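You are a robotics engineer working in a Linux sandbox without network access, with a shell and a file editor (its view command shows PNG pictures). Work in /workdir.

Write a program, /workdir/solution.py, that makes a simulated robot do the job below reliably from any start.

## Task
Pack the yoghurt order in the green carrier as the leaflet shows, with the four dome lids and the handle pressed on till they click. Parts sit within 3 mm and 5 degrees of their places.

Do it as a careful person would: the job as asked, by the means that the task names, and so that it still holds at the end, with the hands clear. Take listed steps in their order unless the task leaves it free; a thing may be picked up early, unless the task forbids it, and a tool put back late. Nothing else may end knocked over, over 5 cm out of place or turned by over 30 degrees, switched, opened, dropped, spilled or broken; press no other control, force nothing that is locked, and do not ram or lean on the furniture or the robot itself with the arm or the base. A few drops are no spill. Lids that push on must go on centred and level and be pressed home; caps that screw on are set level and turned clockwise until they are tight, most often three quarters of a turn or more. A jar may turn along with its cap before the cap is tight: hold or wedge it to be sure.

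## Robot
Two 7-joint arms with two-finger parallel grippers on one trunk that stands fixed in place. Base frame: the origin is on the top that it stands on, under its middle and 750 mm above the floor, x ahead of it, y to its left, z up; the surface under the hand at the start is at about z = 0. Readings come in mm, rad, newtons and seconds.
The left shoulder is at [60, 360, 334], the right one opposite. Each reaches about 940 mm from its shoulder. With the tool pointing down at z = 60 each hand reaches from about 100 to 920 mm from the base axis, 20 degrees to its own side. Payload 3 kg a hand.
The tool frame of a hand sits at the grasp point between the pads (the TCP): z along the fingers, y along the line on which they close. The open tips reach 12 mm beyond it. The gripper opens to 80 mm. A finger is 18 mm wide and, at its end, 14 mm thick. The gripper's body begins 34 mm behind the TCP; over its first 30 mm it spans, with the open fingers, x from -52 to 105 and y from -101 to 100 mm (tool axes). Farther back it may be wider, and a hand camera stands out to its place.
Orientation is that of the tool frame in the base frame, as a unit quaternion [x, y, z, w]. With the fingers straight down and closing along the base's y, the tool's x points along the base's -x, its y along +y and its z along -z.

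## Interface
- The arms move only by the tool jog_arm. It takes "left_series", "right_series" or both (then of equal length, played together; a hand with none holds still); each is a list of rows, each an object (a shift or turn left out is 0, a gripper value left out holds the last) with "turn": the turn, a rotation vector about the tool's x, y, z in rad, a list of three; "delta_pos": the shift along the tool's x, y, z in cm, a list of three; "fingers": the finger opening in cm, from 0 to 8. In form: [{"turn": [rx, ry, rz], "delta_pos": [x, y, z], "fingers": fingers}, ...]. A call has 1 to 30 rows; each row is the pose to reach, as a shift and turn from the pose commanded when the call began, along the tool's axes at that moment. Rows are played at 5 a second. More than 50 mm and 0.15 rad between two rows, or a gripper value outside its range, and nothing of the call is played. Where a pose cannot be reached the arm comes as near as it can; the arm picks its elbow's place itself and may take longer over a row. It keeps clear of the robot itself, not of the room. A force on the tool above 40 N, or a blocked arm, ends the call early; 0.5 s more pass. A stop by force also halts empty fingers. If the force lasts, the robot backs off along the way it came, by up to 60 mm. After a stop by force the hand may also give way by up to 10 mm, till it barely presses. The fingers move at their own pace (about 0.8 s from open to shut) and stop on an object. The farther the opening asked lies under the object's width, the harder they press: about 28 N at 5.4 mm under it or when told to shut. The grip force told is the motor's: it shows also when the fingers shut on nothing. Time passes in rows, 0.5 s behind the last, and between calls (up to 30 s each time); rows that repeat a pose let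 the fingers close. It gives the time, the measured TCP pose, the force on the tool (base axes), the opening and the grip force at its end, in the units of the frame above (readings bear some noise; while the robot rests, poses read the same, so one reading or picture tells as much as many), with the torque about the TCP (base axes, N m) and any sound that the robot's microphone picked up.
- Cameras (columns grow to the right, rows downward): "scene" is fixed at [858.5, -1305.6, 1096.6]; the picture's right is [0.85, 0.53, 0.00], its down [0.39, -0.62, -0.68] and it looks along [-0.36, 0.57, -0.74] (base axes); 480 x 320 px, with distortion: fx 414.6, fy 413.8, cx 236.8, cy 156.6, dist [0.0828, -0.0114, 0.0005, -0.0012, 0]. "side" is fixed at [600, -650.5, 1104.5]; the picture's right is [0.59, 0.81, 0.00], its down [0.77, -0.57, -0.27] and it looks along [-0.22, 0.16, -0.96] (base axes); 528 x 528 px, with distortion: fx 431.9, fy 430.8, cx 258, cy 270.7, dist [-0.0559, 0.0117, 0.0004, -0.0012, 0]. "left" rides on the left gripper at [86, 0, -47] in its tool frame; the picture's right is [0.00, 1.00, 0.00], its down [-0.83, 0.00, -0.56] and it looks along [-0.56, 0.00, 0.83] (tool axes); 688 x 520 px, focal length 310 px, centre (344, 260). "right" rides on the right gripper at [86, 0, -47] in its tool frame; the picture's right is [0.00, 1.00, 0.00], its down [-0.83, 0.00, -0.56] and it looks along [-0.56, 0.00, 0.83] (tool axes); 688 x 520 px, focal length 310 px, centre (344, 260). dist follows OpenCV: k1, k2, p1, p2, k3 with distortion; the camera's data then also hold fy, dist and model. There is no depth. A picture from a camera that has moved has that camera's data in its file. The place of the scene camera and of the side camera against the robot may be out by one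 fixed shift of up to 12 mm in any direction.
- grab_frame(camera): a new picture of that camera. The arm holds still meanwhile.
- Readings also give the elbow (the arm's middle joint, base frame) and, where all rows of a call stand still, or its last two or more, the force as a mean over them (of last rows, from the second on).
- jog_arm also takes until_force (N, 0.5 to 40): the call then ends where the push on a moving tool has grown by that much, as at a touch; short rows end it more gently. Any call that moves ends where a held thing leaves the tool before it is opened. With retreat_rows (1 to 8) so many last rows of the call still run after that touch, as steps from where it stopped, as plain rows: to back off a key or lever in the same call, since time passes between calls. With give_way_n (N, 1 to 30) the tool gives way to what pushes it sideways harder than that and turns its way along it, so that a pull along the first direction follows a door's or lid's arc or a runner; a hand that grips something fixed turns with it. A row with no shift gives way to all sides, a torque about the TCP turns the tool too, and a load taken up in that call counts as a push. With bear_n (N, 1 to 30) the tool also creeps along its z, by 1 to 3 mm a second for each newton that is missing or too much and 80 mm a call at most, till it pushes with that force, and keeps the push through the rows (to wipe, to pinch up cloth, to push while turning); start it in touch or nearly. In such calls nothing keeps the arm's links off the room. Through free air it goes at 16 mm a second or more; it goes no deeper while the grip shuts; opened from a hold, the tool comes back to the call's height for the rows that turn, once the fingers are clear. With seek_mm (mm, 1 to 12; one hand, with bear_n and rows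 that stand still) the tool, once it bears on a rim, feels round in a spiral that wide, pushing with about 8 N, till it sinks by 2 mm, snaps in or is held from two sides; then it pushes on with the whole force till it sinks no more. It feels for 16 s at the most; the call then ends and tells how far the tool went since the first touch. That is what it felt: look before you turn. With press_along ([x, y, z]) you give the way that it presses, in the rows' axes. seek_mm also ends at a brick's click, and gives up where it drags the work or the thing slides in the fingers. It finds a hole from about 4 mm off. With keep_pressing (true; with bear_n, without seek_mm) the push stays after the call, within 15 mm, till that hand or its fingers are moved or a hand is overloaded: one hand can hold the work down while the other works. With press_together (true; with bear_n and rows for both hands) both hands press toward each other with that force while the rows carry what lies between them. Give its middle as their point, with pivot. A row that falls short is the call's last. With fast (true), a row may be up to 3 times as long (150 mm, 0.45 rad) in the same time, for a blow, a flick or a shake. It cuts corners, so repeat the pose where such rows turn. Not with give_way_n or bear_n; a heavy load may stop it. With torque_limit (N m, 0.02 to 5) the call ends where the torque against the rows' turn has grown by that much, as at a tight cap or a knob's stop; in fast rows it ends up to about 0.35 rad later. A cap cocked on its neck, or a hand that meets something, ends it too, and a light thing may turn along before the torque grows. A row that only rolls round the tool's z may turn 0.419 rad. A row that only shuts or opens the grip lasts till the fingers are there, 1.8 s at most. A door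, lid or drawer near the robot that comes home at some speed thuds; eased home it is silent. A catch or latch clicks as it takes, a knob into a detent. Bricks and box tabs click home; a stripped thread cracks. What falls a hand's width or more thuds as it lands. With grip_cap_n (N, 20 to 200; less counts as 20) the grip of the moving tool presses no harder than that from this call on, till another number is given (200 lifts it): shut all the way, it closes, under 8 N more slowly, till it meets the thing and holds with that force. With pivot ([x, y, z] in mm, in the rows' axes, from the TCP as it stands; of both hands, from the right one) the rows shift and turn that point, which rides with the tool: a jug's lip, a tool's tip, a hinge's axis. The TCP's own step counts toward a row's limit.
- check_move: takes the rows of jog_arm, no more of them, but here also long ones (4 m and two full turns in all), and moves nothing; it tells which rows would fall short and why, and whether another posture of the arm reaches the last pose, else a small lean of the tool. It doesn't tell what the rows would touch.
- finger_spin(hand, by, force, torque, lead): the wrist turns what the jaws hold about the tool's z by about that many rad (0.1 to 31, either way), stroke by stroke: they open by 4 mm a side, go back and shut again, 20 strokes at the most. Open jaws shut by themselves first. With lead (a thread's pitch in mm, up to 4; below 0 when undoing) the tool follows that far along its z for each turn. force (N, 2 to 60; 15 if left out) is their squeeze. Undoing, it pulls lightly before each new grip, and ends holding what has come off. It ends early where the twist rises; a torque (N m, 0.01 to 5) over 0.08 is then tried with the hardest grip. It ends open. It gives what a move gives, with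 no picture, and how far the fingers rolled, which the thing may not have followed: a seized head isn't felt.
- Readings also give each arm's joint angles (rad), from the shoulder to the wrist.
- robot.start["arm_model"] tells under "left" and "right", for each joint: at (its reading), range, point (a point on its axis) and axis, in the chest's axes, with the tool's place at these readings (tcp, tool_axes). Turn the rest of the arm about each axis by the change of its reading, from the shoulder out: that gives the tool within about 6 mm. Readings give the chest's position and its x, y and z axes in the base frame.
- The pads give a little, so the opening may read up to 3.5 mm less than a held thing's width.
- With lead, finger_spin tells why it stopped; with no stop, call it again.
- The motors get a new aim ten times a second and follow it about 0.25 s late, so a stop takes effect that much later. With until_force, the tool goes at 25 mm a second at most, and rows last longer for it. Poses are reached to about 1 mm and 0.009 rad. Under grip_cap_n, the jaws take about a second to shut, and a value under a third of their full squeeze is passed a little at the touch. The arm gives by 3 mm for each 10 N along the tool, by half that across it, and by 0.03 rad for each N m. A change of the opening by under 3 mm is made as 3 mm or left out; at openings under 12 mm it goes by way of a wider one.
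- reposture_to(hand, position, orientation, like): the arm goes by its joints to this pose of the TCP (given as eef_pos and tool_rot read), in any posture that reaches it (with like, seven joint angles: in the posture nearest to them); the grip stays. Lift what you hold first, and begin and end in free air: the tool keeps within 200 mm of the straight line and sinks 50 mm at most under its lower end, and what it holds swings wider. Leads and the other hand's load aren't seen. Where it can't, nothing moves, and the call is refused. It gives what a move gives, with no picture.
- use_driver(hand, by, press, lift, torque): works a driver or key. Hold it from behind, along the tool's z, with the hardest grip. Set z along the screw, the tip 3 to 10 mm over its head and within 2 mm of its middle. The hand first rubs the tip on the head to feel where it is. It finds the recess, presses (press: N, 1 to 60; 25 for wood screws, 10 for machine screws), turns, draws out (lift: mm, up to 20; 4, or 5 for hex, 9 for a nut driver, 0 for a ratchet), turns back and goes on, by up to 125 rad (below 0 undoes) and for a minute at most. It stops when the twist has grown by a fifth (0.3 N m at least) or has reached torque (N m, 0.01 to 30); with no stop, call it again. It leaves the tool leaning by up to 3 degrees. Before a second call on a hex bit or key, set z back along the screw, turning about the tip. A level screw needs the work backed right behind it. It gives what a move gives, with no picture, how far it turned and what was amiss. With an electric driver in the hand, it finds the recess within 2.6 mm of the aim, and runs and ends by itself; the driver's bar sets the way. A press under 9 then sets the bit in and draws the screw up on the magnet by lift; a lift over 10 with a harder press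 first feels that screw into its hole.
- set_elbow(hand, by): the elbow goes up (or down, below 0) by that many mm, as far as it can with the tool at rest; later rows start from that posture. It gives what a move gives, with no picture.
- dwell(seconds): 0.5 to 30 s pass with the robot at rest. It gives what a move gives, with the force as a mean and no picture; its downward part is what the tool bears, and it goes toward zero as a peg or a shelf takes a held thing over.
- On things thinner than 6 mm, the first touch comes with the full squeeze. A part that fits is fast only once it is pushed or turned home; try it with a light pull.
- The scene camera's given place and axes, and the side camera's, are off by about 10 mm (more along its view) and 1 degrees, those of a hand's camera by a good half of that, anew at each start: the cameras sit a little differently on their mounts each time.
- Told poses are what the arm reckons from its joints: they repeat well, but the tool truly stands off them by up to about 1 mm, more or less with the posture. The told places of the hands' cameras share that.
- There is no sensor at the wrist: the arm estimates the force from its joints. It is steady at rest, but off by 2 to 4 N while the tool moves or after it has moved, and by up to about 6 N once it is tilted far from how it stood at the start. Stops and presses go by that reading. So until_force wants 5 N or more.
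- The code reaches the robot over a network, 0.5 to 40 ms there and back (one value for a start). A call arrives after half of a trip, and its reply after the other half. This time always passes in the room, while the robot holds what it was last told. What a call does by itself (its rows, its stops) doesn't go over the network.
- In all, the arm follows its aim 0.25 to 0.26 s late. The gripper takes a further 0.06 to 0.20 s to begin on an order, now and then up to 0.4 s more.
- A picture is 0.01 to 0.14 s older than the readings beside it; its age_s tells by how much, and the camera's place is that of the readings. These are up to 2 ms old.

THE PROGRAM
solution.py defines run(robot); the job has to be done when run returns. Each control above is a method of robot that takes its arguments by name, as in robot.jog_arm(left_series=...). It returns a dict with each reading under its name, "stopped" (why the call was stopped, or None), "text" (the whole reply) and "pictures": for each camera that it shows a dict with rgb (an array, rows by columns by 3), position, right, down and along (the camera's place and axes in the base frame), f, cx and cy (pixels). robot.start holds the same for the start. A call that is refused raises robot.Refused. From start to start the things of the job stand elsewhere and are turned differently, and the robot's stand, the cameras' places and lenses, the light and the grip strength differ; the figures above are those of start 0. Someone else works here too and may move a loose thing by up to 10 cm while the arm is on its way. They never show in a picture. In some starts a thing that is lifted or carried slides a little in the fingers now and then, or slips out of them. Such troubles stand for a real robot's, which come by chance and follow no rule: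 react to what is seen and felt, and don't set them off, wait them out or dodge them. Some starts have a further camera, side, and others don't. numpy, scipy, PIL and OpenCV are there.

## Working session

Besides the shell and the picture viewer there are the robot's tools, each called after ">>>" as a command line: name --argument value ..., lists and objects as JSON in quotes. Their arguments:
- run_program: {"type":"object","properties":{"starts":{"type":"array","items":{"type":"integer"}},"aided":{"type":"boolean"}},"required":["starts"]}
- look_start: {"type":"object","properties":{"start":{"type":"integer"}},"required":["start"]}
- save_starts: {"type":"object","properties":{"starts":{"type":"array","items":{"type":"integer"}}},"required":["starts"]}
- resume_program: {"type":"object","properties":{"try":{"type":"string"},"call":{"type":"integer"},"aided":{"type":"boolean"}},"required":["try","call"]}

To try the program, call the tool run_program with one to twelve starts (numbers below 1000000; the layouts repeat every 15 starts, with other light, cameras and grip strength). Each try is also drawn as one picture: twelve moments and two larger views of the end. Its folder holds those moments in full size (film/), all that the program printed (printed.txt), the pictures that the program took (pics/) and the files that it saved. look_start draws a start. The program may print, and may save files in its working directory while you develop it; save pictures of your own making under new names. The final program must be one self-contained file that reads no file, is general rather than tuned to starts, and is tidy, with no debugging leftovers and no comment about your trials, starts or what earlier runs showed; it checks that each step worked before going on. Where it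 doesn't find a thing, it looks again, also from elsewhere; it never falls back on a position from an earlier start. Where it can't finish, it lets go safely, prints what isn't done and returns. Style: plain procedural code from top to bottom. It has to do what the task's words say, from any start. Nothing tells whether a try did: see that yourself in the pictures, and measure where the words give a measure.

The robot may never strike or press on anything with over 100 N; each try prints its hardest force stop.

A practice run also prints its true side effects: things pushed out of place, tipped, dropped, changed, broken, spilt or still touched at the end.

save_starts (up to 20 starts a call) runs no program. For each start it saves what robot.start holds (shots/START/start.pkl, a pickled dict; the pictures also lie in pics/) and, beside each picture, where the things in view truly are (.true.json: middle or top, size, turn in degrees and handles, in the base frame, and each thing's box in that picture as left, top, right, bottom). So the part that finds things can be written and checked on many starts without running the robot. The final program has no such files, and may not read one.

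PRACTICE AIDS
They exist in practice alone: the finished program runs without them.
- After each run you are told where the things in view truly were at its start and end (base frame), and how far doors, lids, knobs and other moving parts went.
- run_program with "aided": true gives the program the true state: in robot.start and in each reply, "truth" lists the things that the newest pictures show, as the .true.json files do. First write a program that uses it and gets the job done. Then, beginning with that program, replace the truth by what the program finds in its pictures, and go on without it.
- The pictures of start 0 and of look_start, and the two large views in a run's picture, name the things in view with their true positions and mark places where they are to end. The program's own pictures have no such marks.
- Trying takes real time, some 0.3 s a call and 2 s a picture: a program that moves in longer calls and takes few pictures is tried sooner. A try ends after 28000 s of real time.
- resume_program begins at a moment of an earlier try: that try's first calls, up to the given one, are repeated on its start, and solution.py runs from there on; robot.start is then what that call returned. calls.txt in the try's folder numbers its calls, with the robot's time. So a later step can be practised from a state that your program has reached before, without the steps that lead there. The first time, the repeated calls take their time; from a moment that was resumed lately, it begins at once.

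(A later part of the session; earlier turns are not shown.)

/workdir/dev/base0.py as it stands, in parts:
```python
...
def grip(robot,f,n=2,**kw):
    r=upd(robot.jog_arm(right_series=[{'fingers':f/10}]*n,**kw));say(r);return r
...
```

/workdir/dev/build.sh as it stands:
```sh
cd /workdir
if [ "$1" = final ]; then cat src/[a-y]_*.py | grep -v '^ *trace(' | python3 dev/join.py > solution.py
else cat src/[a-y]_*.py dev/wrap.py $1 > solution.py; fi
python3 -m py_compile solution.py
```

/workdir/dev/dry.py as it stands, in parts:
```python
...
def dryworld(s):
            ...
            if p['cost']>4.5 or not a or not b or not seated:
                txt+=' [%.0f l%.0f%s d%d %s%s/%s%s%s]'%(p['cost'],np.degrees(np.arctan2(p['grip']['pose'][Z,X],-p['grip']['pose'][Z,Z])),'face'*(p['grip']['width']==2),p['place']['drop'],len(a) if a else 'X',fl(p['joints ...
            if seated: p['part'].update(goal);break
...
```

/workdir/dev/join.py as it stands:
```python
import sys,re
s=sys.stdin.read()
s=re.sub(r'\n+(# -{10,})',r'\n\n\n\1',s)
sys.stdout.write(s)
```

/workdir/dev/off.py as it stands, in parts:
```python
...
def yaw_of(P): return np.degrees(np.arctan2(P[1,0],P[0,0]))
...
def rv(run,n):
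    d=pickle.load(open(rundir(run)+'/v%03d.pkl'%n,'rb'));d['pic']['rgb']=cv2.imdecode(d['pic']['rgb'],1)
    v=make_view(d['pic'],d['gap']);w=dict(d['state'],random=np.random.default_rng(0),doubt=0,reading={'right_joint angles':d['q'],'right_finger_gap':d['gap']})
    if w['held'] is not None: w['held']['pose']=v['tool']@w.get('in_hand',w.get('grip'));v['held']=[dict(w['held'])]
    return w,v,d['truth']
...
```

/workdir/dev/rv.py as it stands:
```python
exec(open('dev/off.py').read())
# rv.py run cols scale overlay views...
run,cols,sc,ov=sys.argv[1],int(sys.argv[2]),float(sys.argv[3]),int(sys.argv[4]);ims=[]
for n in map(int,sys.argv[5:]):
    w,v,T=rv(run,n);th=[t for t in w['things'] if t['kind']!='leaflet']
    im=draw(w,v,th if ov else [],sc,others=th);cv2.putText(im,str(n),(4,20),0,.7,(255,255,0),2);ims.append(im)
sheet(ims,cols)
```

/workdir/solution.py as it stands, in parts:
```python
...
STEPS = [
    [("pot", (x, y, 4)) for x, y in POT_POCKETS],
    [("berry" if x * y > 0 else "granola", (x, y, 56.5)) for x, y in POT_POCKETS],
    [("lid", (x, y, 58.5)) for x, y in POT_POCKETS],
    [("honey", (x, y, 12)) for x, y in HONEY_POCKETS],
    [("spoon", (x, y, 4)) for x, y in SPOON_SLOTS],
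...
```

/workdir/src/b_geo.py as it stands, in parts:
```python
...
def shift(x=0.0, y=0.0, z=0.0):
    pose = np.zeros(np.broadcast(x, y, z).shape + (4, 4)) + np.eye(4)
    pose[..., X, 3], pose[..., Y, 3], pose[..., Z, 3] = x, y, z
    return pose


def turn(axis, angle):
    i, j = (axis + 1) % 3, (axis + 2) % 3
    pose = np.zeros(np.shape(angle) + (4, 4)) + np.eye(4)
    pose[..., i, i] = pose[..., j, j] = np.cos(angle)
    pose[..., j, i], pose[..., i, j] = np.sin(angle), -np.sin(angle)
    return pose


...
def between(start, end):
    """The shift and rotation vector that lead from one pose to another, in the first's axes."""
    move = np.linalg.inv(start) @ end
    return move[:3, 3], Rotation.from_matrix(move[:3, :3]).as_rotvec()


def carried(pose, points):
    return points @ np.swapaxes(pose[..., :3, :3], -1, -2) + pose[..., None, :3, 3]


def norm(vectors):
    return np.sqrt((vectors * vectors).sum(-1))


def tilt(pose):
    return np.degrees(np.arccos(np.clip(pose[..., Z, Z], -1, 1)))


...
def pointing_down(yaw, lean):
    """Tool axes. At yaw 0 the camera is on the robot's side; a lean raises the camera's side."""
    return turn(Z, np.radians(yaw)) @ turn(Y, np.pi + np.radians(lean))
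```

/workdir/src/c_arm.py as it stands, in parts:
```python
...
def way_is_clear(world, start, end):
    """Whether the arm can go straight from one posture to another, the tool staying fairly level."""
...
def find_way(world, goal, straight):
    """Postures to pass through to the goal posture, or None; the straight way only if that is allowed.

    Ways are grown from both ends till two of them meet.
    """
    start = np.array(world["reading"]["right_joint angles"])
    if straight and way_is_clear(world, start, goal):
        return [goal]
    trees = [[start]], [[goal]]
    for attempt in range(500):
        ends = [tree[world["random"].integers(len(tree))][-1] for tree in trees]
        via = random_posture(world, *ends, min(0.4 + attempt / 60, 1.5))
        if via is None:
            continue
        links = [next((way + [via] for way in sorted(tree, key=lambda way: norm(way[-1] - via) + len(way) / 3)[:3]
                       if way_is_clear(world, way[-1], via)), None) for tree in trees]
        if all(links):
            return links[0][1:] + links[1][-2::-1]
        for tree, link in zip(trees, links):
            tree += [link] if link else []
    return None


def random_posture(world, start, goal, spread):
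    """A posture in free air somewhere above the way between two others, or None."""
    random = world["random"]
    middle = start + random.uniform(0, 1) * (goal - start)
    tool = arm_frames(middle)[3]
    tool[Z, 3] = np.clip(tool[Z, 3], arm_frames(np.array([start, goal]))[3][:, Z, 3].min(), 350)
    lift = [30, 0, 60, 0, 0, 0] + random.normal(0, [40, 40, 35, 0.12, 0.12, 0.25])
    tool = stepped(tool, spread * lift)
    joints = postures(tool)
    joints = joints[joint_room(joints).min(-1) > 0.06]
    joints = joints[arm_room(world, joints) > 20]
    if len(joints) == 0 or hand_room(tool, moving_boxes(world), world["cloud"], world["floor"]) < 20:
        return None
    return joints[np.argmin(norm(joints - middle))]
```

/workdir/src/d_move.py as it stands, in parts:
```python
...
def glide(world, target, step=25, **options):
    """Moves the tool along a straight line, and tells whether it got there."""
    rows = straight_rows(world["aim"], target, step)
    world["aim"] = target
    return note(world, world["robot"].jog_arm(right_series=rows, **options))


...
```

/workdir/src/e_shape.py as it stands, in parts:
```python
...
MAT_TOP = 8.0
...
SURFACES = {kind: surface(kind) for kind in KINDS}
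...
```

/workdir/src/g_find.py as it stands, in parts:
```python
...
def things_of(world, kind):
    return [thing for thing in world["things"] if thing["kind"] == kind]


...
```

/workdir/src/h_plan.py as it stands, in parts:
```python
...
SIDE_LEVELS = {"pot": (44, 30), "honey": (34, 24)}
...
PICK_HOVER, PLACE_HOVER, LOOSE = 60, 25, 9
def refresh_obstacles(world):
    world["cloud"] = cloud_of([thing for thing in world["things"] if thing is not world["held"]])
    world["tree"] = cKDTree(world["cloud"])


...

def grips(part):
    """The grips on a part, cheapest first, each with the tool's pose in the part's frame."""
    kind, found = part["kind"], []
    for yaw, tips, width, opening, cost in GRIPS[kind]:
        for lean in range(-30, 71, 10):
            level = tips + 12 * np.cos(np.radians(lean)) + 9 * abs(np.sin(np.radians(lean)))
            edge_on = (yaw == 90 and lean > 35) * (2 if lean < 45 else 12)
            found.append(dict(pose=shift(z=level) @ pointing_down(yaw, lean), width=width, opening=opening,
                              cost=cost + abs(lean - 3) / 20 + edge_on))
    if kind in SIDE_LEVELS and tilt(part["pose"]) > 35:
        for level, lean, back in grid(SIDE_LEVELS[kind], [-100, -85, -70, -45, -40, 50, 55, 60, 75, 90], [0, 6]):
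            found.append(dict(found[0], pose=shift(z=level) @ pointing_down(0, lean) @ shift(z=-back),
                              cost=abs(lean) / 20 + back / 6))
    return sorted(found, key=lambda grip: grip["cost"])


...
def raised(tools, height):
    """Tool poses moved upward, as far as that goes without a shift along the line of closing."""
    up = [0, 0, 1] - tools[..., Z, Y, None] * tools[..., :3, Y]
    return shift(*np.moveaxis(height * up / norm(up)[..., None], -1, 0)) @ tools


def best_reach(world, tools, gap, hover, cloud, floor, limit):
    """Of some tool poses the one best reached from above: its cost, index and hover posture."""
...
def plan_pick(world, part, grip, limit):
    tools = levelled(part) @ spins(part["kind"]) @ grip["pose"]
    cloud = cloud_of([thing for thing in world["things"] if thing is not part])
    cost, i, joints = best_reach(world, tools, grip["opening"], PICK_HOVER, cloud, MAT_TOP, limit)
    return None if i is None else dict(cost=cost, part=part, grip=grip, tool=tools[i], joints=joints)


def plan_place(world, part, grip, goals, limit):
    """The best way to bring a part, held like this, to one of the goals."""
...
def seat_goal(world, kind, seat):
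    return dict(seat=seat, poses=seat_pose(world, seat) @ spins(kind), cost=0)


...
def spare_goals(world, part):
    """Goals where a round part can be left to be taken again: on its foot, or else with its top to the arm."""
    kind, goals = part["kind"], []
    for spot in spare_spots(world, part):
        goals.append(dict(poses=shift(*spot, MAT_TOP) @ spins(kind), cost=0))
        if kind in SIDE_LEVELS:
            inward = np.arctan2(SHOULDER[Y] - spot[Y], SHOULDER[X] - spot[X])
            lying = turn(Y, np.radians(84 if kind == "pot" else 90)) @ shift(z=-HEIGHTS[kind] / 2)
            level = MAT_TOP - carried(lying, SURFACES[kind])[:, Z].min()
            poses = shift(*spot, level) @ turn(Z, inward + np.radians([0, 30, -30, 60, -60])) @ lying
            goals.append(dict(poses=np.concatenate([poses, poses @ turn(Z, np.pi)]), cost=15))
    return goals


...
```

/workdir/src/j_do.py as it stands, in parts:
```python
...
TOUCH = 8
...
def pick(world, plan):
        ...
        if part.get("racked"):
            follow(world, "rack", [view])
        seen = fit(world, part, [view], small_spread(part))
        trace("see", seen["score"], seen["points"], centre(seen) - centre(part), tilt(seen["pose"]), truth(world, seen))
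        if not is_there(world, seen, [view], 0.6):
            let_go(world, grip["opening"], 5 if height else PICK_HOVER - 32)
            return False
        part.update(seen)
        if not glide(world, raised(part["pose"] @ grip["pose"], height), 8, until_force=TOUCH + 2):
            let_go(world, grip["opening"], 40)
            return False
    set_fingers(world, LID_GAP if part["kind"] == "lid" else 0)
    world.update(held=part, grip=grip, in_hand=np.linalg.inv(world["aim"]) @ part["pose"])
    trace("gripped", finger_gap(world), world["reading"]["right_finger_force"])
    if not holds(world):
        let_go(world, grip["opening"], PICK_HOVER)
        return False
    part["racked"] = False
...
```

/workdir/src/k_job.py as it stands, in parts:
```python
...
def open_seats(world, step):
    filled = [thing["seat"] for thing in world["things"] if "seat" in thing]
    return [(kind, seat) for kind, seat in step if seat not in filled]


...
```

```bash
cd /workdir; cat > dev/t24.py <<'E'
exec(open('dev/dry.py').read().split("if __name__")[0])
for s,kind in ((4,'pot'),(10,'honey'),(2,'pot')):
    w=dryworld(s);c=things_of(w,'carrier')[0]
    part=max(things_of(w,kind),key=lambda t:tilt(t['pose']))
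    for t in w['things']:
        if t['kind'] in (('pot',) if kind=='pot' else ('pot','berry','granola','lid')) and t is not part:
            st=[s for k,s in open_seats(w,sum(STEPS,[])) if k==t['kind']][0];t.update(seat=st,pose=c['pose']@shift(*st))
    refresh_obstacles(w);G=spare_goals(w,part);print(s,[g['poses'][0,:3,3] for g in G[::2]])
    L=lambda g:'l%.0f/z%.0f'%(np.degrees(np.arctan2(g['pose'][Z,X],-g['pose'][Z,Z])),g['pose'][Z,3])
    print(' upright ok:',[L(g) for g in grips(part) if plan_place(w,part,g,G[:1],15)])
    for P in G[1]['poses'][:5]:
        part['pose']=P
        r=[(L(g),plan_pick(w,part,g,15)) for g in grips(part) if abs(180-tilt(g['pose']))<72]
        print('  yaw %.0f'%np.degrees(np.arctan2(P[Y,Z],P[X,Z])),[a+':%.0f'%b['cost'] for a,b in r if b])
E
python3 dev/t24.py
```

```text
4 [array([ 328., -732.,    8.]), array([ 392., -684.,    8.]), array([ 392., -156.,    8.])]
 upright ok: ['l-0/z47', 'l10/z48', 'l-10/z48', 'l20/z49', 'l-20/z49', 'l30/z50', 'l-30/z50', 'l40/z50', 'l-40/z44', 'l-45/z44', 'l50/z50', 'l50/z44', 'l50/z30', 'l55/z44', 'l55/z30', 'l60/z49', 'l-40/z49', 'l60/z44', 'l-40/z35', 'l60/z30', 'l-45/z48', 'l70/z48', 'l50/z48', 'l50/z34', 'l55/z47', 'l55/z33', 'l60/z47', 'l60/z33']
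  yaw 126 ['l-40/z44:12', 'l-40/z30:11', 'l-45/z44:7', 'l-45/z30:7', 'l50/z50:7', 'l50/z44:6', 'l50/z30:6', 'l55/z44:6', 'l55/z30:6', 'l60/z49:4', 'l-40/z49:7', 'l60/z44:4', 'l-40/z35:7', 'l60/z30:3', 'l-45/z48:6', 'l-45/z34:6', 'l70/z48:0', 'l-70/z44:1', 'l50/z48:6', 'l-70/z30:1', 'l50/z34:6', 'l55/z47:6', 'l55/z33:6', 'l60/z47:2', 'l60/z33:2', 'l-70/z46:1', 'l-70/z32:1']
  yaw 156 ['l-30/z50:6', 'l-40/z44:6', 'l-40/z30:6', 'l-45/z44:6', 'l-45/z30:6', 'l50/z50:6', 'l50/z44:6', 'l50/z30:6', 'l55/z44:3', 'l55/z30:2', 'l60/z49:1', 'l-40/z49:5', 'l60/z44:1', 'l-40/z35:5', 'l60/z30:1', 'l-45/z48:2', 'l-45/z34:3', 'l70/z48:1', 'l-70/z44:2', 'l50/z48:2', 'l-70/z30:2', 'l50/z34:2', 'l55/z47:2', 'l55/z33:1', 'l60/z47:1', 'l60/z33:1', 'l-70/z46:1', 'l-70/z32:1']
  yaw 96 ['l-30/z50:7', 'l-40/z44:6', 'l-40/z30:6', 'l-45/z44:6', 'l-45/z30:5', 'l50/z30:6', 'l55/z44:5', 'l55/z30:2', 'l60/z49:2', 'l-40/z49:1', 'l60/z44:1', 'l-40/z35:1', 'l60/z30:1', 'l-45/z48:1', 'l-45/z34:1', 'l70/z48:1', 'l-70/z44:1', 'l-70/z30:1', 'l50/z34:3', 'l55/z47:5', 'l55/z33:1', 'l60/z47:1', 'l60/z33:1', 'l-70/z46:1', 'l-70/z32:1']
  yaw -174 ['l-30/z50:2', 'l-40/z44:2', 'l-40/z30:3', 'l-45/z44:2', 'l-45/z30:2', 'l50/z50:2', 'l50/z44:2', 'l50/z30:2', 'l55/z44:1', 'l55/z30:1', 'l60/z49:1', 'l-40/z49:2', 'l60/z44:1', 'l-40/z35:2', 'l60/z30:1', 'l-45/z48:2', 'l-45/z34:2', 'l70/z48:1', 'l-70/z44:1', 'l50/z48:1', 'l-70/z30:1', 'l50/z34:1', 'l55/z47:1', 'l55/z33:1', 'l60/z47:1', 'l60/z33:1', 'l-70/z46:1', 'l-70/z32:1']
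  yaw 66 ['l-30/z50:2', 'l-40/z44:1', 'l-40/z30:1', 'l-45/z44:1', 'l-45/z30:1', 'l50/z44:5', 'l50/z30:1', 'l55/z44:2', 'l55/z30:1', 'l60/z49:1', 'l-40/z49:1', 'l60/z44:1', 'l-40/z35:1', 'l60/z30:1', 'l-45/z48:1', 'l-45/z34:1', 'l70/z48:1', 'l-70/z44:1', 'l50/z48:3', 'l-70/z30:1', 'l50/z34:1', 'l55/z47:1', 'l55/z33:1', 'l60/z47:1', 'l60/z33:1', 'l-70/z46:1', 'l-70/z32:1']
10 [array([ 344., -748.,    8.]), array([ 408., -684.,    8.]), array([ 280., -780.,    8.])]
 upright ok: ['l-0/z38', 'l10/z39', 'l-10/z39', 'l20/z40', 'l-20/z40', 'l-0/z45', 'l30/z41', 'l10/z46', 'l-30/z41', 'l-10/z46', 'l40/z41', 'l20/z47', 'l-40/z34', 'l-20/z47', 'l50/z41', 'l30/z48', 'l50/z34', 'l50/z24', 'l-30/z48', 'l55/z34', 'l55/z24', 'l60/z40', 'l40/z48', 'l-40/z39', 'l60/z34', 'l70/z39', 'l50/z48', 'l50/z38', 'l50/z28', 'l55/z37', 'l55/z27', 'l60/z47', 'l60/z37', 'l60/z27', 'l70/z46']
  yaw 126 ['l-45/z34:13', 'l-45/z24:12', 'l60/z40:6', 'l60/z34:6', 'l60/z24:6', 'l-45/z38:13', 'l-45/z28:12', 'l70/z39:0', 'l-70/z34:1', 'l-70/z24:1', 'l60/z47:6', 'l60/z37:6', 'l60/z27:6', 'l70/z46:1', 'l-70/z36:1', 'l-70/z26:1']
  yaw 156 ['l-40/z34:6', 'l-40/z24:6', 'l-45/z34:6', 'l-45/z24:6', 'l60/z40:3', 'l-40/z39:6', 'l60/z34:2', 'l-40/z29:6', 'l60/z24:2', 'l-45/z38:6', 'l-45/z28:6', 'l70/z39:1', 'l-70/z34:2', 'l-70/z24:2', 'l60/z47:3', 'l60/z37:2', 'l60/z27:2', 'l70/z46:1', 'l-70/z36:2', 'l-70/z26:2']
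  yaw 96 ['l-40/z34:6', 'l-40/z24:6', 'l-45/z34:6', 'l-45/z24:6', 'l60/z40:2', 'l-40/z39:6', 'l60/z34:2', 'l-40/z29:6', 'l60/z24:2', 'l-45/z38:6', 'l-45/z28:6', 'l70/z39:1', 'l-70/z34:1', 'l-70/z24:1', 'l60/z47:3', 'l60/z37:2', 'l60/z27:2', 'l70/z46:1', 'l-70/z36:1', 'l-70/z26:1']
  yaw -174 ['l-40/z34:3', 'l-40/z24:3', 'l-45/z34:2', 'l-45/z24:2', 'l60/z40:1', 'l-40/z39:3', 'l60/z34:1', 'l-40/z29:2', 'l60/z24:1', 'l-45/z38:2', 'l-45/z28:2', 'l70/z39:1', 'l-70/z34:1', 'l-70/z24:1', 'l60/z47:1', 'l60/z37:1', 'l60/z27:1', 'l70/z46:1', 'l-70/z36:1', 'l-70/z26:1']
  yaw 66 ['l-40/z34:2', 'l-40/z24:2', 'l-45/z34:1', 'l-45/z24:1', 'l60/z40:1', 'l-40/z39:2', 'l60/z34:1', 'l-40/z29:1', 'l60/z24:1', 'l-45/z38:1', 'l-45/z28:1', 'l70/z39:1', 'l-70/z34:1', 'l-70/z24:1', 'l60/z47:1', 'l60/z37:1', 'l60/z27:1', 'l70/z46:1', 'l-70/z36:1', 'l-70/z26:1']
2 [array([ 264., -732.,    8.]), array([ 296., -668.,    8.]), array([ 232., -636.,    8.])]
 upright ok: ['l-0/z47', 'l10/z48', 'l-10/z48', 'l20/z49', 'l-20/z49', 'l30/z50', 'l-30/z50', 'l40/z50', 'l-40/z44', 'l-45/z44', 'l50/z50', 'l50/z44', 'l50/z30', 'l55/z44', 'l55/z30', 'l60/z49', 'l-40/z49', 'l60/z44', 'l-40/z35', 'l60/z30', 'l-45/z48', 'l70/z48', 'l50/z48', 'l50/z34', 'l55/z47', 'l55/z33', 'l60/z47', 'l60/z33']
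  yaw 119 ['l-45/z44:7', 'l-45/z30:7', 'l50/z50:6', 'l50/z44:6', 'l50/z30:6', 'l55/z44:6', 'l55/z30:6', 'l60/z49:6', 'l-40/z49:9', 'l60/z44:6', 'l-40/z35:8', 'l60/z30:6', 'l-45/z48:6', 'l-45/z34:6', 'l70/z48:1', 'l-70/z44:1', 'l50/z48:6', 'l-70/z30:1', 'l50/z34:6', 'l55/z47:6', 'l55/z33:6', 'l60/z47:5', 'l60/z33:4', 'l-70/z46:1', 'l-70/z32:1']
  yaw 149 ['l-30/z50:7', 'l-40/z44:6', 'l-40/z30:6', 'l-45/z44:6', 'l-45/z30:6', 'l50/z50:6', 'l50/z44:6', 'l50/z30:6', 'l55/z44:5', 'l55/z30:5', 'l60/z49:2', 'l-40/z49:6', 'l60/z44:2', 'l-40/z35:6', 'l60/z30:2', 'l-45/z48:3', 'l-45/z34:3', 'l70/z48:1', 'l-70/z44:2', 'l50/z48:5', 'l-70/z30:2', 'l50/z34:5', 'l55/z47:3', 'l55/z33:3', 'l60/z47:1', 'l60/z33:1', 'l-70/z46:2', 'l-70/z32:1']
  yaw 89 ['l-30/z50:6', 'l-40/z44:6', 'l-40/z30:6', 'l-45/z44:6', 'l-45/z30:6', 'l50/z50:6', 'l50/z44:6', 'l50/z30:6', 'l55/z44:5', 'l55/z30:5', 'l60/z49:2', 'l-40/z49:2', 'l60/z44:2', 'l-40/z35:2', 'l60/z30:1', 'l-45/z48:2', 'l-45/z34:1', 'l70/z48:1', 'l-70/z44:1', 'l50/z48:1', 'l-70/z30:1', 'l50/z34:1', 'l55/z47:1', 'l55/z33:1', 'l60/z47:1', 'l60/z33:1', 'l-70/z46:1', 'l-70/z32:1']
  yaw 179 ['l-30/z50:4', 'l-40/z44:2', 'l-40/z30:2', 'l-45/z44:4', 'l-45/z30:2', 'l50/z50:2', 'l50/z44:2', 'l50/z30:2', 'l55/z44:2', 'l55/z30:2', 'l60/z49:1', 'l-40/z49:2', 'l60/z44:1', 'l-40/z35:2', 'l60/z30:1', 'l-45/z48:2', 'l-45/z34:2', 'l70/z48:1', 'l-70/z44:1', 'l50/z48:2', 'l-70/z30:1', 'l50/z34:2', 'l55/z47:1', 'l55/z33:1', 'l60/z47:1', 'l60/z33:1', 'l-70/z46:1', 'l-70/z32:1']
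  yaw 59 ['l-30/z50:1', 'l-40/z44:1', 'l-40/z30:1', 'l-45/z44:1', 'l-45/z30:1', 'l50/z50:1', 'l50/z44:1', 'l50/z30:1', 'l55/z44:1', 'l55/z30:1', 'l60/z49:1', 'l-40/z49:1', 'l60/z44:1', 'l-40/z35:1', 'l60/z30:1', 'l-45/z48:1', 'l-45/z34:1', 'l70/z48:1', 'l-70/z44:1', 'l50/z48:1', 'l-70/z30:1', 'l50/z34:1', 'l55/z47:1', 'l55/z33:1', 'l60/z47:1', 'l60/z33:1', 'l-70/z46:1', 'l-70/z32:1']
```

```bash
cd /workdir; python3 - <<'E'
def sub(p,old,new):
    s=open(p).read();assert s.count(old)==1,(p,old,s.count(old));open(p,'w').write(s.replace(old,new))
sub('dev/dry.py',"' ASIDE t%d'%tilt(p['place']['pose']))","' ASIDE t%d %s %s'%(tilt(p['place']['pose']),p['place']['pose'][:2,3].round(),p['place']['pose'][:2,2].round(1)))")
sub('src/c_arm.py',"            return links[0][1:] + links[1][-2::-1]\n","            return shortened(world, links[0] + links[1][-2::-1], straight)\n")
sub('src/c_arm.py','''def random_posture(''','''def shortened(world, way, straight):
    """The way after its start, without the postures that can be left out."""
    for i in range(len(way) - 2, 0, -1):
        if (straight or len(way) > 3) and way_is_clear(world, way[i - 1], way[i + 1]):
            del way[i]
    return way[1:]


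def random_posture(''')
p='src/h_plan.py'
sub(p,'''    cost, i, joints = best_reach(world, tools, grip["opening"], PICK_HOVER, cloud, MAT_TOP, limit)''','''    floor = np.clip(carried(part["pose"], SURFACES[part["kind"]])[:, Z].min() + 3, 3, MAT_TOP)
    cost, i, joints = best_reach(world, tools, grip["opening"], PICK_HOVER, cloud, floor, limit)''')
sub(p,"cost=abs(lean) / 20 + back / 6))","cost=abs(lean) / 20 + (6 - back) / 12))")
E
export OMP_NUM_THREADS=1 ST=0; python3 dev/dry.py 4 & ST=3 python3 dev/dry.py 10 7; wait
```

```text
10 c(394,-460,169)  honey: [3 l-40 d0 1/2 ASIDE t0 [ 408. -684.] [0. 0.]] [8 l10 d0 1/2F] [6 l55 d6 3/2] 26 s
4 c(323,-460,89)  pot: [20 l-85 d0 1/3 ASIDE t84 [ 418. -170.] [-0.9  0.5]] [19 l-85 d0 1/1 ASIDE t84 [ 418. -170.] [-0.9  0.5]] [19 l-85 d0 1/1 ASIDE t84 [ 418. -170.] [-0.9  0.5]] 31 s
7 c(359,-453,91)  honey: [5 l20 d0 1/4s] [20 l-45 d0 2/3 ASIDE t90 [ 335. -769.] [0.4 0.9]] [6 l60 d0 1/3] 14 s
```

```bash
cd /workdir; python3 - <<'E'
def sub(p,old,new):
    s=open(p).read();assert s.count(old)==1,(p,old,s.count(old));open(p,'w').write(s.replace(old,new))
p='src/h_plan.py'
sub(p,'''            goals.append(dict(poses=np.concatenate([poses, poses @ turn(Z, np.pi)]), cost=15))
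''','''            righting = dict(grips(part)[0], pose=side_grip(SIDE_LEVELS[kind][0], 60, 6))
            goals += [dict(poses=pose @ turn(Z, [0, np.pi]), cost=15) for pose in poses
                      if plan_pick(world, dict(part, pose=pose), righting, 6)]
''')
sub(p,'''            found.append(dict(found[0], pose=shift(z=level) @ pointing_down(0, lean) @ shift(z=-back),
                              cost=abs(lean) / 20 + (6 - back) / 12))
''','''            found.append(dict(found[0], pose=side_grip(level, lean, back), cost=abs(lean) / 20 + (6 - back) / 12))
''')
sub(p,'''def grips(part):''','''def side_grip(level, lean, back):
    return shift(z=level) @ pointing_down(0, lean) @ shift(z=-back)


def grips(part):''')
p='src/j_do.py'
sub(p,'''        if not glide(world, raised(part["pose"] @ grip["pose"], height), 8, until_force=TOUCH + 2):
''','''        target = raised(part["pose"] @ grip["pose"], height)
        glide(world, target, 8, until_force=TOUCH + 2)
        if norm(between(world["aim"], target)[0]) > 4:
''')
E
export OMP_NUM_THREADS=1 ST=0; python3 dev/dry.py 4 2 & ST=3 python3 dev/dry.py 7; wait; sh dev/build.sh
```

```text
7 c(359,-453,91)  honey: [5 l20 d0 1/4s] [20 l-45 d0 3/4 ASIDE t90 [ 335. -769.] [0.4 0.9]] [6 l60 d0 1/3] 14 s
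4 c(323,-460,89)  pot: [20 l-85 d0 1/1 ASIDE t84 [ 385. -713.] [0.2 1. ]] [4 l-40 d0 3/2 ASIDE t0 [ 328. -732.] [0. 0.]] 24 s
2 c(362,-425,159)  pot: [22 l-85 d0 3s/3 ASIDE t84 [ 285. -696.] [0.4 0.9]] 23 s
```

>>> run_program --starts '[0,1,2,5]' --aided true

```text
start 0: the program ran to its end; ended at 941 s after 468 calls; force stops 0; side effects: none; picture: runs/009_start0/film.png
truly, at the start (base frame, mm): pot carrier middle [363.0, -453.0, 25.0], turned 180.0 degrees; yoghurt pot middle [239.0, -776.0, 38.0], turned -170.0 degrees; granola tub middle [582.0, -78.0, 16.0], turned 133.0 degrees; birch spoon middle [320.0, -285.0, 62.0], turned 90.0 degrees; yoghurt pot middle [251.0, -619.0, 38.0], turned -94.0 degrees; berry tub middle [549.0, -423.0, 19.0], turned 169.0 degrees; birch spoon middle [320.0, -235.0, 62.0], turned 90.0 degrees; yoghurt pot middle [361.0, -673.0, 38.0], turned 96.0 degrees; granola tub middle [421.0, -271.0, 19.0], turned -105.0 degrees; birch spoon middle [320.0, -185.0, 62.0], turned 90.0 degrees; yoghurt pot middle [404.0, -824.0, 38.0], turned -175.0 degrees; berry tub middle [528.0, -175.0, 19.0], turned -81.0 degrees; birch spoon middle [320.0, -135.0, 62.0], turned 90.0 degrees; honey portion middle [454.0, -119.0, 31.0], turned -180.0 degrees; honey portion middle [524.0, -351.0, 31.0], turned -13.0 degrees; dome lid middle [570.0, -689.0, 19.0], turned 67.0 degrees
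truly, at the end (base frame, mm): pot carrier middle [362.0, -453.0, 25.0], turned 180.0 degrees; yoghurt pot middle [407.0, -407.0, 42.0], turned -118.0 degrees; granola tub middle [406.0, -498.0, 75.0], turned 82.0 degrees; birch spoon middle [261.0, -508.0, 64.0], turned 0.0 degrees; yoghurt pot middle [407.0, -498.0, 42.0], turned -69.0 degrees; berry tub middle [317.0, -497.0, 75.0], turned 144.0 degrees; birch spoon middle [464.0, -399.0, 64.0], turned -1.0 degrees; yoghurt pot middle [317.0, -497.0, 42.0], turned 109.0 degrees; granola tub middle [317.0, -407.0, 75.0], turned -125.0 degrees; birch spoon middle [463.0, -509.0, 64.0], turned 0.0 degrees; yoghurt pot middle [318.0, -407.0, 42.0], turned -137.0 degrees; berry tub middle [407.0, -407.0, 75.0], turned -115.0 degrees; birch spoon middle [262.0, -397.0, 64.0], turned 0.0 degrees; honey portion middle [261.0, -452.0, 43.0], turned 37.0 degrees; honey portion middle [463.0, -453.0, 43.0], turned -49.0 degrees; dome lid middle [407.0, -407.0, 80.0], turned 82.0 degrees
The order is packed.
t 941 real 937 views 146 elbow -74

start 1: the program ran to its end; ended at 329 s after 235 calls; force stops 0; side effects: none; picture: runs/009_start1/film.png
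truly, at the start (base frame, mm): pot carrier middle [361.0, -510.0, 25.0], turned 94.0 degrees; yoghurt pot middle [132.0, -495.0, 30.0], turned -123.0 degrees; granola tub middle [537.0, -374.0, 19.0], turned -107.0 degrees; birch spoon middle [296.0, -299.0, 62.0], turned 94.0 degrees; yoghurt pot middle [243.0, -794.0, 38.0], turned 176.0 degrees; berry tub middle [378.0, -301.0, 19.0], turned -59.0 degrees; birch spoon middle [292.0, -249.0, 62.0], turned 94.0 degrees; yoghurt pot middle [380.0, -709.0, 38.0], turned 94.0 degrees; granola tub middle [373.0, -57.0, 16.0], turned -172.0 degrees; birch spoon middle [289.0, -199.0, 62.0], turned 94.0 degrees; yoghurt pot middle [386.0, -804.0, 38.0], turned 94.0 degrees; berry tub middle [367.0, -134.0, 19.0], turned -80.0 degrees; birch spoon middle [285.0, -149.0, 62.0], turned 94.0 degrees; honey portion middle [403.0, -213.0, 31.0], turned 135.0 degrees; honey portion middle [499.0, -96.0, 31.0], turned 88.0 degrees; dome lid middle [566.0, -503.0, 18.0], turned 105.0 degrees
truly, at the end (base frame, mm): pot carrier middle [361.0, -510.0, 25.0], turned 94.0 degrees; yoghurt pot middle [132.0, -495.0, 30.0], turned -123.0 degrees; granola tub middle [537.0, -374.0, 19.0], turned -107.0 degrees; birch spoon middle [296.0, -299.0, 62.0], turned 94.0 degrees; yoghurt pot middle [403.0, -462.0, 42.0], turned -120.0 degrees; berry tub middle [378.0, -301.0, 19.0], turned -59.0 degrees; birch spoon middle [292.0, -249.0, 62.0], turned 94.0 degrees; yoghurt pot middle [319.0, -558.0, 42.0], turned 100.0 degrees; granola tub middle [373.0, -57.0, 16.0], turned -172.0 degrees; birch spoon middle [289.0, -199.0, 62.0], turned 94.0 degrees; yoghurt pot middle [313.0, -468.0, 42.0], turned 125.0 degrees; berry tub middle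 [367.0, -134.0, 19.0], turned -80.0 degrees; birch spoon middle [285.0, -149.0, 62.0], turned 94.0 degrees; honey portion middle [403.0, -213.0, 31.0], turned 135.0 degrees; honey portion middle [499.0, -96.0, 31.0], turned 88.0 degrees; dome lid middle [566.0, -503.0, 18.0], turned 105.0 degrees
Not packed: pot, berry, granola, granola, berry, lid, lid, lid, lid, honey, honey, spoon, spoon, spoon, spoon, handle
t 329 real 296 views 105 elbow 4

start 2: the program ran to its end; ended at 376 s after 224 calls; force stops 0; side effects: pot1 on the floor; pot2 on the floor; picture: runs/009_start2/film.png
truly, at the start (base frame, mm): pot carrier middle [363.0, -426.0, 25.0], turned 160.0 degrees; yoghurt pot middle [145.0, -615.0, 25.0], turned -79.0 degrees; granola tub middle [343.0, -197.0, 19.0], turned 76.0 degrees; birch spoon middle [266.0, -212.0, 62.0], turned 93.0 degrees; yoghurt pot middle [241.0, -811.0, 38.0], turned -28.0 degrees; berry tub middle [504.0, -236.0, 19.0], turned 112.0 degrees; birch spoon middle [263.0, -162.0, 62.0], turned 93.0 degrees; yoghurt pot middle [356.0, -637.0, 38.0], turned 111.0 degrees; granola tub middle [517.0, -28.0, 16.0], turned 166.0 degrees; birch spoon middle [261.0, -112.0, 62.0], turned 93.0 degrees; yoghurt pot middle [363.0, -735.0, 38.0], turned 173.0 degrees; berry tub middle [355.0, -94.0, 19.0], turned -119.0 degrees; birch spoon middle [258.0, -62.0, 62.0], turned 93.0 degrees; honey portion middle [351.0, -1.0, 31.0], turned -79.0 degrees; honey portion middle [429.0, -199.0, 31.0], turned 39.0 degrees; dome lid middle [472.0, -617.0, 20.0], turned 93.0 degrees
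truly, at the end (base frame, mm): pot carrier middle [363.0, -426.0, 25.0], turned 160.0 degrees; yoghurt pot middle [145.0, -615.0, 25.0], turned -79.0 degrees; granola tub middle [343.0, -197.0, 19.0], turned 76.0 degrees; birch spoon middle [266.0, -212.0, 62.0], turned 93.0 degrees; yoghurt pot middle [776.0, -450.0, -720.0], turned 156.0 degrees; berry tub middle [504.0, -236.0, 19.0], turned 112.0 degrees; birch spoon middle [263.0, -162.0, 62.0], turned 93.0 degrees; yoghurt pot middle [1421.0, -316.0, -725.0], turned 95.0 degrees; granola tub middle [517.0, -28.0, 16.0], turned 166.0 degrees; birch spoon middle [261.0, -112.0, 62.0], turned 93.0 degrees; yoghurt pot middle [264.0, -732.0, 38.0], turned 79.0 degrees; berry tub middle [355.0, -94.0, 19.0], turned -119.0 degrees; birch spoon middle [258.0, -62.0, 62.0], turned 93.0 degrees; honey portion middle [351.0, -1.0, 31.0], turned -79.0 degrees; honey portion middle [429.0, -199.0, 31.0], turned 39.0 degrees; dome lid middle [472.0, -617.0, 20.0], turned 93.0 degrees
Not packed: pot, pot, pot, pot, berry, granola, granola, berry, lid, lid, lid, lid, honey, honey, spoon, spoon, spoon, spoon, handle
t 376 real 358 views 99 elbow -63

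start 5: the program ran to its end; ended at 1024 s after 652 calls; force stops 0; side effects: none; picture: runs/009_start5/film.png
truly, at the start (base frame, mm): pot carrier middle [370.0, -500.0, 25.0], turned 90.0 degrees; yoghurt pot middle [233.0, -564.0, 38.0], turned -69.0 degrees; granola tub middle [420.0, -300.0, 19.0], turned 90.0 degrees; birch spoon middle [320.0, -285.0, 62.0], turned 90.0 degrees; yoghurt pot middle [288.0, -821.0, 38.0], turned 101.0 degrees; berry tub middle [494.0, -245.0, 19.0], turned 170.0 degrees; birch spoon middle [320.0, -235.0, 62.0], turned 90.0 degrees; yoghurt pot middle [534.0, -500.0, 38.0], turned 71.0 degrees; granola tub middle [508.0, -56.0, 17.0], turned 148.0 degrees; birch spoon middle [320.0, -185.0, 62.0], turned 90.0 degrees; yoghurt pot middle [376.0, -779.0, 38.0], turned 85.0 degrees; berry tub middle [520.0, -402.0, 19.0], turned -43.0 degrees; birch spoon middle [320.0, -135.0, 62.0], turned 90.0 degrees; honey portion middle [390.0, -69.0, 31.0], turned -67.0 degrees; honey portion middle [501.0, -143.0, 31.0], turned 178.0 degrees; dome lid middle [515.0, -657.0, 20.0], turned -62.0 degrees
truly, at the end (base frame, mm): pot carrier middle [370.0, -500.0, 25.0], turned 90.0 degrees; yoghurt pot middle [415.0, -545.0, 42.0], turned -63.0 degrees; granola tub middle [324.0, -545.0, 75.0], turned 31.0 degrees; birch spoon middle [313.0, -400.0, 64.0], turned 90.0 degrees; yoghurt pot middle [415.0, -455.0, 42.0], turned 125.0 degrees; berry tub middle [415.0, -544.0, 75.0], turned 71.0 degrees; birch spoon middle [425.0, -601.0, 64.0], turned 90.0 degrees; yoghurt pot middle [325.0, -545.0, 42.0], turned 54.0 degrees; granola tub middle [414.0, -455.0, 75.0], turned 84.0 degrees; birch spoon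 middle [424.0, -399.0, 64.0], turned 90.0 degrees; yoghurt pot middle [326.0, -456.0, 42.0], turned 110.0 degrees; berry tub middle [325.0, -455.0, 75.0], turned -53.0 degrees; birch spoon middle [314.0, -601.0, 64.0], turned -90.0 degrees; honey portion middle [370.0, -601.0, 43.0], turned -117.0 degrees; honey portion middle [370.0, -399.0, 43.0], turned 136.0 degrees; dome lid middle [325.0, -545.0, 80.0], turned -58.0 degrees
The order is packed.
t 1024 real 896 views 192 elbow -8
```

View /workdir/runs/009_start2/film.png

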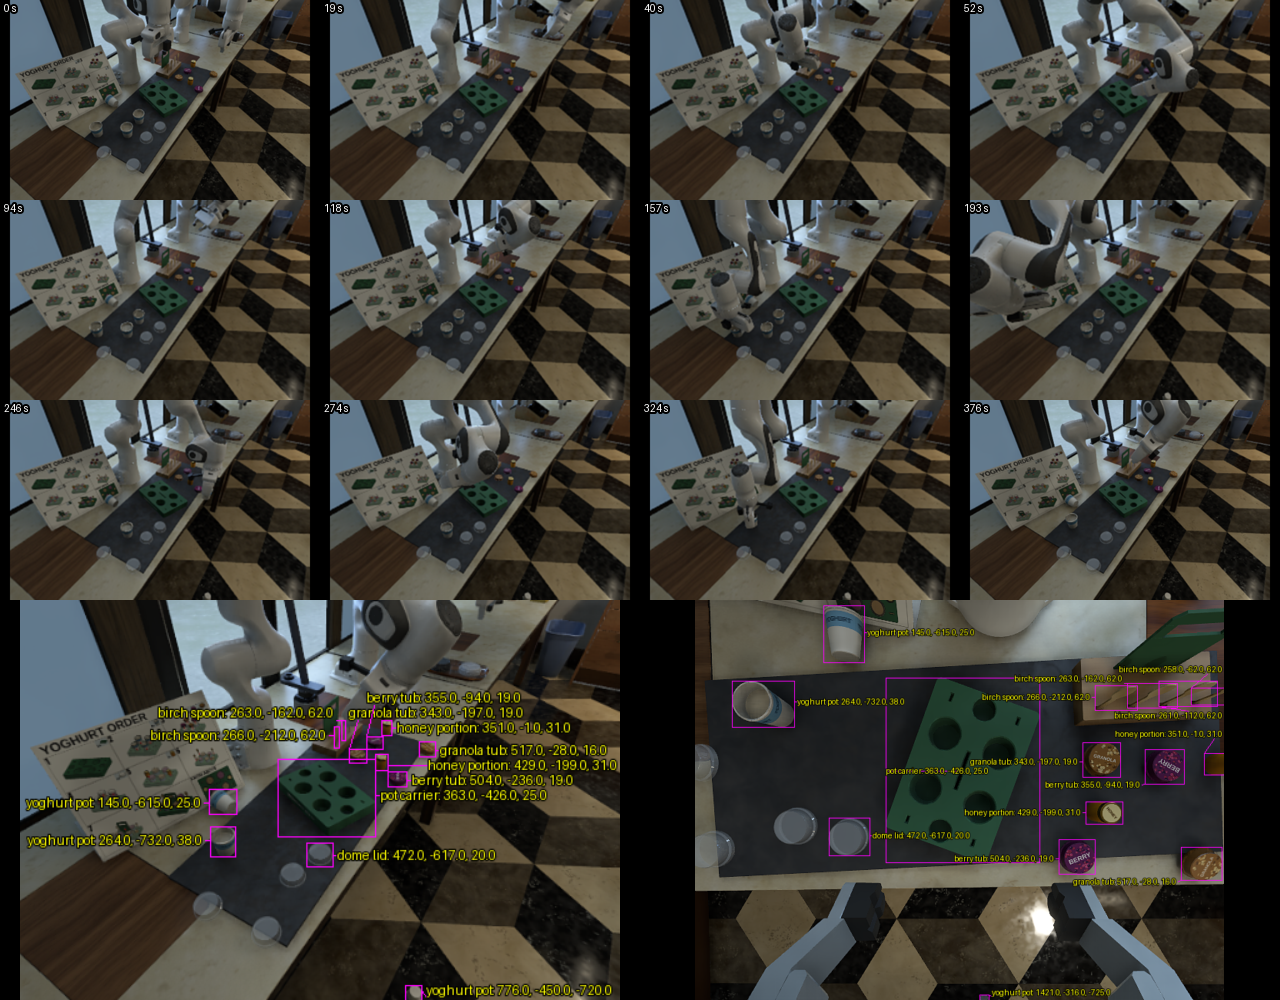

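```bash
cd /workdir; cat > dev/lg.sh <<'E'
# lg.sh run start [from to] : log without views
sed -n "${3:-1},${4:-\$}p" /workdir/runs/$(printf %03d $1)_start$2/log.txt | awk '/   view /{v=v" "$NF;next}{if(v!=""){n=split(v,a," ");printf "[v%s%s] ",a[1],(n>1?"-"a[n]:"");v=""};print}' | sed 's/ *stopped in row//; s/(right hand): the force on the tool changed by as much as was asked; the commanded pose now *l*/FORCE/; s/np.float64//g; s/  */ /g; s/\[ /[/g' | cut -c1-${W:-170}
E
sh dev/lg.sh 9 2 | head -90
```

```text
[v0-16] 51.5 c37 calibrated 0.76 [363. -425.7 8. ] (array([-1.8, -4.8, -10. ]), array([-0., -0., 0.]))
 51.5 c37 leaflet 1487 309 487.10
 51.5 c37 cands rack [((0.46), 601, -90, 20), ((0.43), 599, 38, 23), ((0.4), 599, 6, 25)]
 51.5 c37 cands handle []
 51.5 c37 cands spoon []
 51.5 c37 cands pot [((0.72), 241, -810, 38), ((0.71), 356, -636, 38), ((0.69), 364, -735, 38)]
 51.5 c37 cands pot [((0.47), 145, -615, 26), ((0.47), 145, -615, 26)]
 51.5 c37 cands honey [((0.6), 430, -199, 32), ((0.19), 510, -38, 25)]
 51.5 c37 redness [35.8 28.2]
 51.5 c37 cands honey []
 51.5 c37 cands berry [((0.49), 504, -235, 19)]
 51.5 c37 cands granola [((0.46), 518, -27, 15), ((0.18), 580, 79, 17), ((0.17), 92, -547, 14)]
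 51.5 c37 cands lid [((0.57), 472, -617, 20), ((0.54), 453, -706, 19), ((0.5), 492, -850, 19), ((0.49), 344, -873, 17)]
 51.5 c37 stock 0 {'handle': 1, 'spoon': 4, 'honey': 1, 'berry': 1, 'granola': 1}
[v17-28] 103.8 c62 cands handle []
 103.8 c62 cands spoon []
 103.8 c62 cands honey []
 103.8 c62 cands honey []
 103.8 c62 cands berry []
 103.8 c62 cands granola [((0.21), 593, -993, 19), ((0.16), 583, 19, 18)]
 103.8 c62 stock 30 {'handle': 1, 'spoon': 4, 'honey': 1, 'berry': 1, 'granola': 1}
[v29-40] 129.5 c86 cands handle []
 129.5 c86 cands spoon []
 129.5 c86 cands honey []
 129.5 c86 cands honey []
 129.5 c86 cands berry []
 129.5 c86 cands granola [((0.17), 580, 77, 16)]
 129.5 c86 stock -30 {'handle': 1, 'spoon': 4, 'honey': 1, 'berry': 1, 'granola': 1}
 129.5 c86 PLAN pot (45, 45, 4) [241.1 -810.5 38. ] 0.28 cost 0.90 lean -0.00 w 54 drop 0 False
[v41] 151.5 c89 see 0.70 159 [0.2 0.1 0.2] 0.11 err [0.3 0.6 0.2] tilt 0
[v42] 153.3 c91 see 0.61 162 [0.3 0. -0.2] 0.00 err [0.6 0.6 -0. ] tilt 0
 157.5 c93 gripped 52.60 19.00
 159.2 c94 lifted 52.60 19.50
[v43] 159.2 c95 held 0.40 0.51 126 [-0.6 0.1 0. ] [0.5 0.1 -0. ] 52.60 19.50 err [0.8 -0.3 0.1] tilt 1
 159.2 c95 bring ((0.2), 0, array([0. , 0.3, 0. , 2.3, 0. , 0.5, 0.3]))
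[v44] 165.0 c98 held 0.51 0.53 127 [-0. 0.2 -0.1] [0. -0.1 -0. ] 52.60 19.10 err [-0.1 0.5 0.1] tilt 0
 170.7 c100 set aside [583.6 -332.1 36.6] 0.07
 171.8 c101 ! None thud, thud [0.4 -0.1 -0. ] [0. 0.4 0. 2.3 0. 0.4 0.3]
[v45-47] 182.4 c108 cands rack [((0.53), 398, -400, 23), ((0.31), 486, -465, 22), ((0.27), 580, -399, 25), ((0.25), 482, -377, 23)]
 182.4 c108 rack 0.53 91 [-203.1 -310.4 2.6]
 182.4 c108 gone pot [583.6 -332.1 36.6] 0.06
 182.4 c108 cands handle []
 182.4 c108 cands spoon []
 182.4 c108 cands pot []
 182.4 c108 cands pot []
 182.4 c108 cands honey [((0.16), 627, -324, 29)]
 182.4 c108 cands honey []
 182.4 c108 cands berry []
 182.4 c108 cands granola []
[v48-59] 212.3 c132 carrier 0.77 1514 [-0.1 0. -0.2]
 212.3 c132 cands rack [((0.68), 233, -139, 23), ((0.44), 234, -168, 23), ((0.42), 399, -400, 27), ((0.42), 162, -737, 19), ((0.4), 326, -452, 27), ((0.39), 374, -469, 27
 212.3 c132 rack 0.68 117 [-165.2 261.6 0.7]
 212.3 c132 cands handle [((0.67), 202, -140, 81)]
 212.3 c132 cands spoon []
 212.3 c132 cands pot []
 212.3 c132 cands pot []
 212.3 c132 cands honey []
 212.3 c132 cands honey []
 212.3 c132 cands berry []
 212.3 c132 cands granola [((0.19), 580, 74, 18)]
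 212.3 c132 PLAN pot (45, 45, 4) [356.5 -636.4 37.9] 0.11 cost 1.11 lean -0.00 w 54 drop 0 False
[v60] 234.1 c135 see 0.68 159 [-0.3 0.2 0.2] 0.03 err [0.2 0.8 0.1] tilt 0
[v61] 236.0 c137 see 0.60 162 [0.4 -0.1 -0.1] 0.12 err [0.6 0.7 0. ] tilt 0
 239.9 c139 gripped 53.50 19.70
 241.6 c140 lifted 53.50 19.40
[v62] 241.6 c141 held 0.22 0.53 131 [-0.5 0.3 -0.4] [-0.4 0.1 0. ] 53.50 19.40 err [0.6 0.2 -0.1] tilt 0
 241.6 c141 bring ((0.2), 0, array([0.1, 0.3, -0. , 2.3, -0. , 0.5, -0.2]))
[v63] 245.7 c143 held 0.13 0.54 134 [-0. 0.1 4.5] [0.2 -0.3 0. ] 54.60 18.50 err [0.1 0.2 0.4] tilt 1
 251.0 c145 set aside [584.1 -331.9 36.5] 0.11
 252.1 c146 ! None thud [0.1 -0. 0.2] [0.1 0.4 -0. 2.3 -0. 0.4 -0.2]
[v64-66] 262.7 c153 gone pot [584.1 -331.9 36.5] 0.06
 262.7 c153 cands spoon []
 262.7 c153 cands pot []
 262.7 c153 cands pot []
 262.7 c153 cands honey []
 262.7 c153 cands honey []
 262.7 c153 cands berry []
 262.7 c153 cands granola []
[v67-78] 289.9 c177 carrier 0.76 1517 [0.2 -0.1 0. ]
 289.9 c177 rack 0.81 218 [0.1 0.2 -0.2]
 289.9 c177 cands spoon []
 289.9 c177 cands pot []
 289.9 c177 cands pot []
 289.9 c177 cands honey []
 289.9 c177 cands honey []
 289.9 c177 cands berry []
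 289.9 c177 cands granola [((0.17), 580, 75, 19)]
 289.9 c177 PLAN pot (45, 45, 4) [363.8 -735.3 38.2] 0.11 cost 1.03 lean -0.00 w 54 drop 0 False
[v79] 309.6 c180 see 0.71 158 [-0.4 0.3 0. ] 0.08 err [0.3 0. 0.2] tilt 0
[v80] 311.4 c182 see 0.63 162 [0.1 -0.1 -0.1] 0.06 err [0.5 -0.1 0.2] tilt 0
```

```bash
cd /workdir; python3 dev/rv.py 9:2 4 0.55 0 0 1 2 3 4 5 6 7 8 9 10 11; cat > dev/t25.py <<'E'
exec(open('dev/off.py').read())
w,v,T=rv('9:2',41);refresh_obstacles(w)
for t in w['things']: print(t['kind'],t['pose'][:3,3],yaw_of(t['pose']).round(),tilt(t['pose']).round(1))
part=things_of(w,'pot')[0]
for g in grips(part)[:8]:
    p=plan_place(w,part,g,[seat_goal(w,'pot',(45,45,4))],40);print(p and p['cost'])
E
python3 dev/t25.py
```

```text
carrier [ 363.04 -425.71    8.  ] 160.0 0.0
leaflet [ 371.79 -244.15    0.  ] -3.0 0.0
rack [600.91 -89.75   5.02] 91.0 0.0
pot [ 241.11 -810.35    7.99] -86.0 0.3
pot [ 356.39 -636.47    7.84] -0.0 0.2
pot [ 363.52 -735.24    7.7 ] 0.0 0.1
pot [ 174.21 -615.7    20.81] 174.0 80.8
honey [ 429.7  -198.66    9.12] 0.0 1.1
berry [ 504.36 -235.45    7.73] -0.0 0.7
granola [515.77 -27.1    4.35] -0.0 10.3
lid [ 471.68 -616.56    7.9 ] -0.0 0.3
lid [ 453.35 -705.93    7.03] -0.0 0.6
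lid [ 492.64 -850.21    7.28] 0.0 2.2
lid [ 344.09 -870.78    5.29] -0.0 10.2
None
None
None
None
None
None
None
None
```

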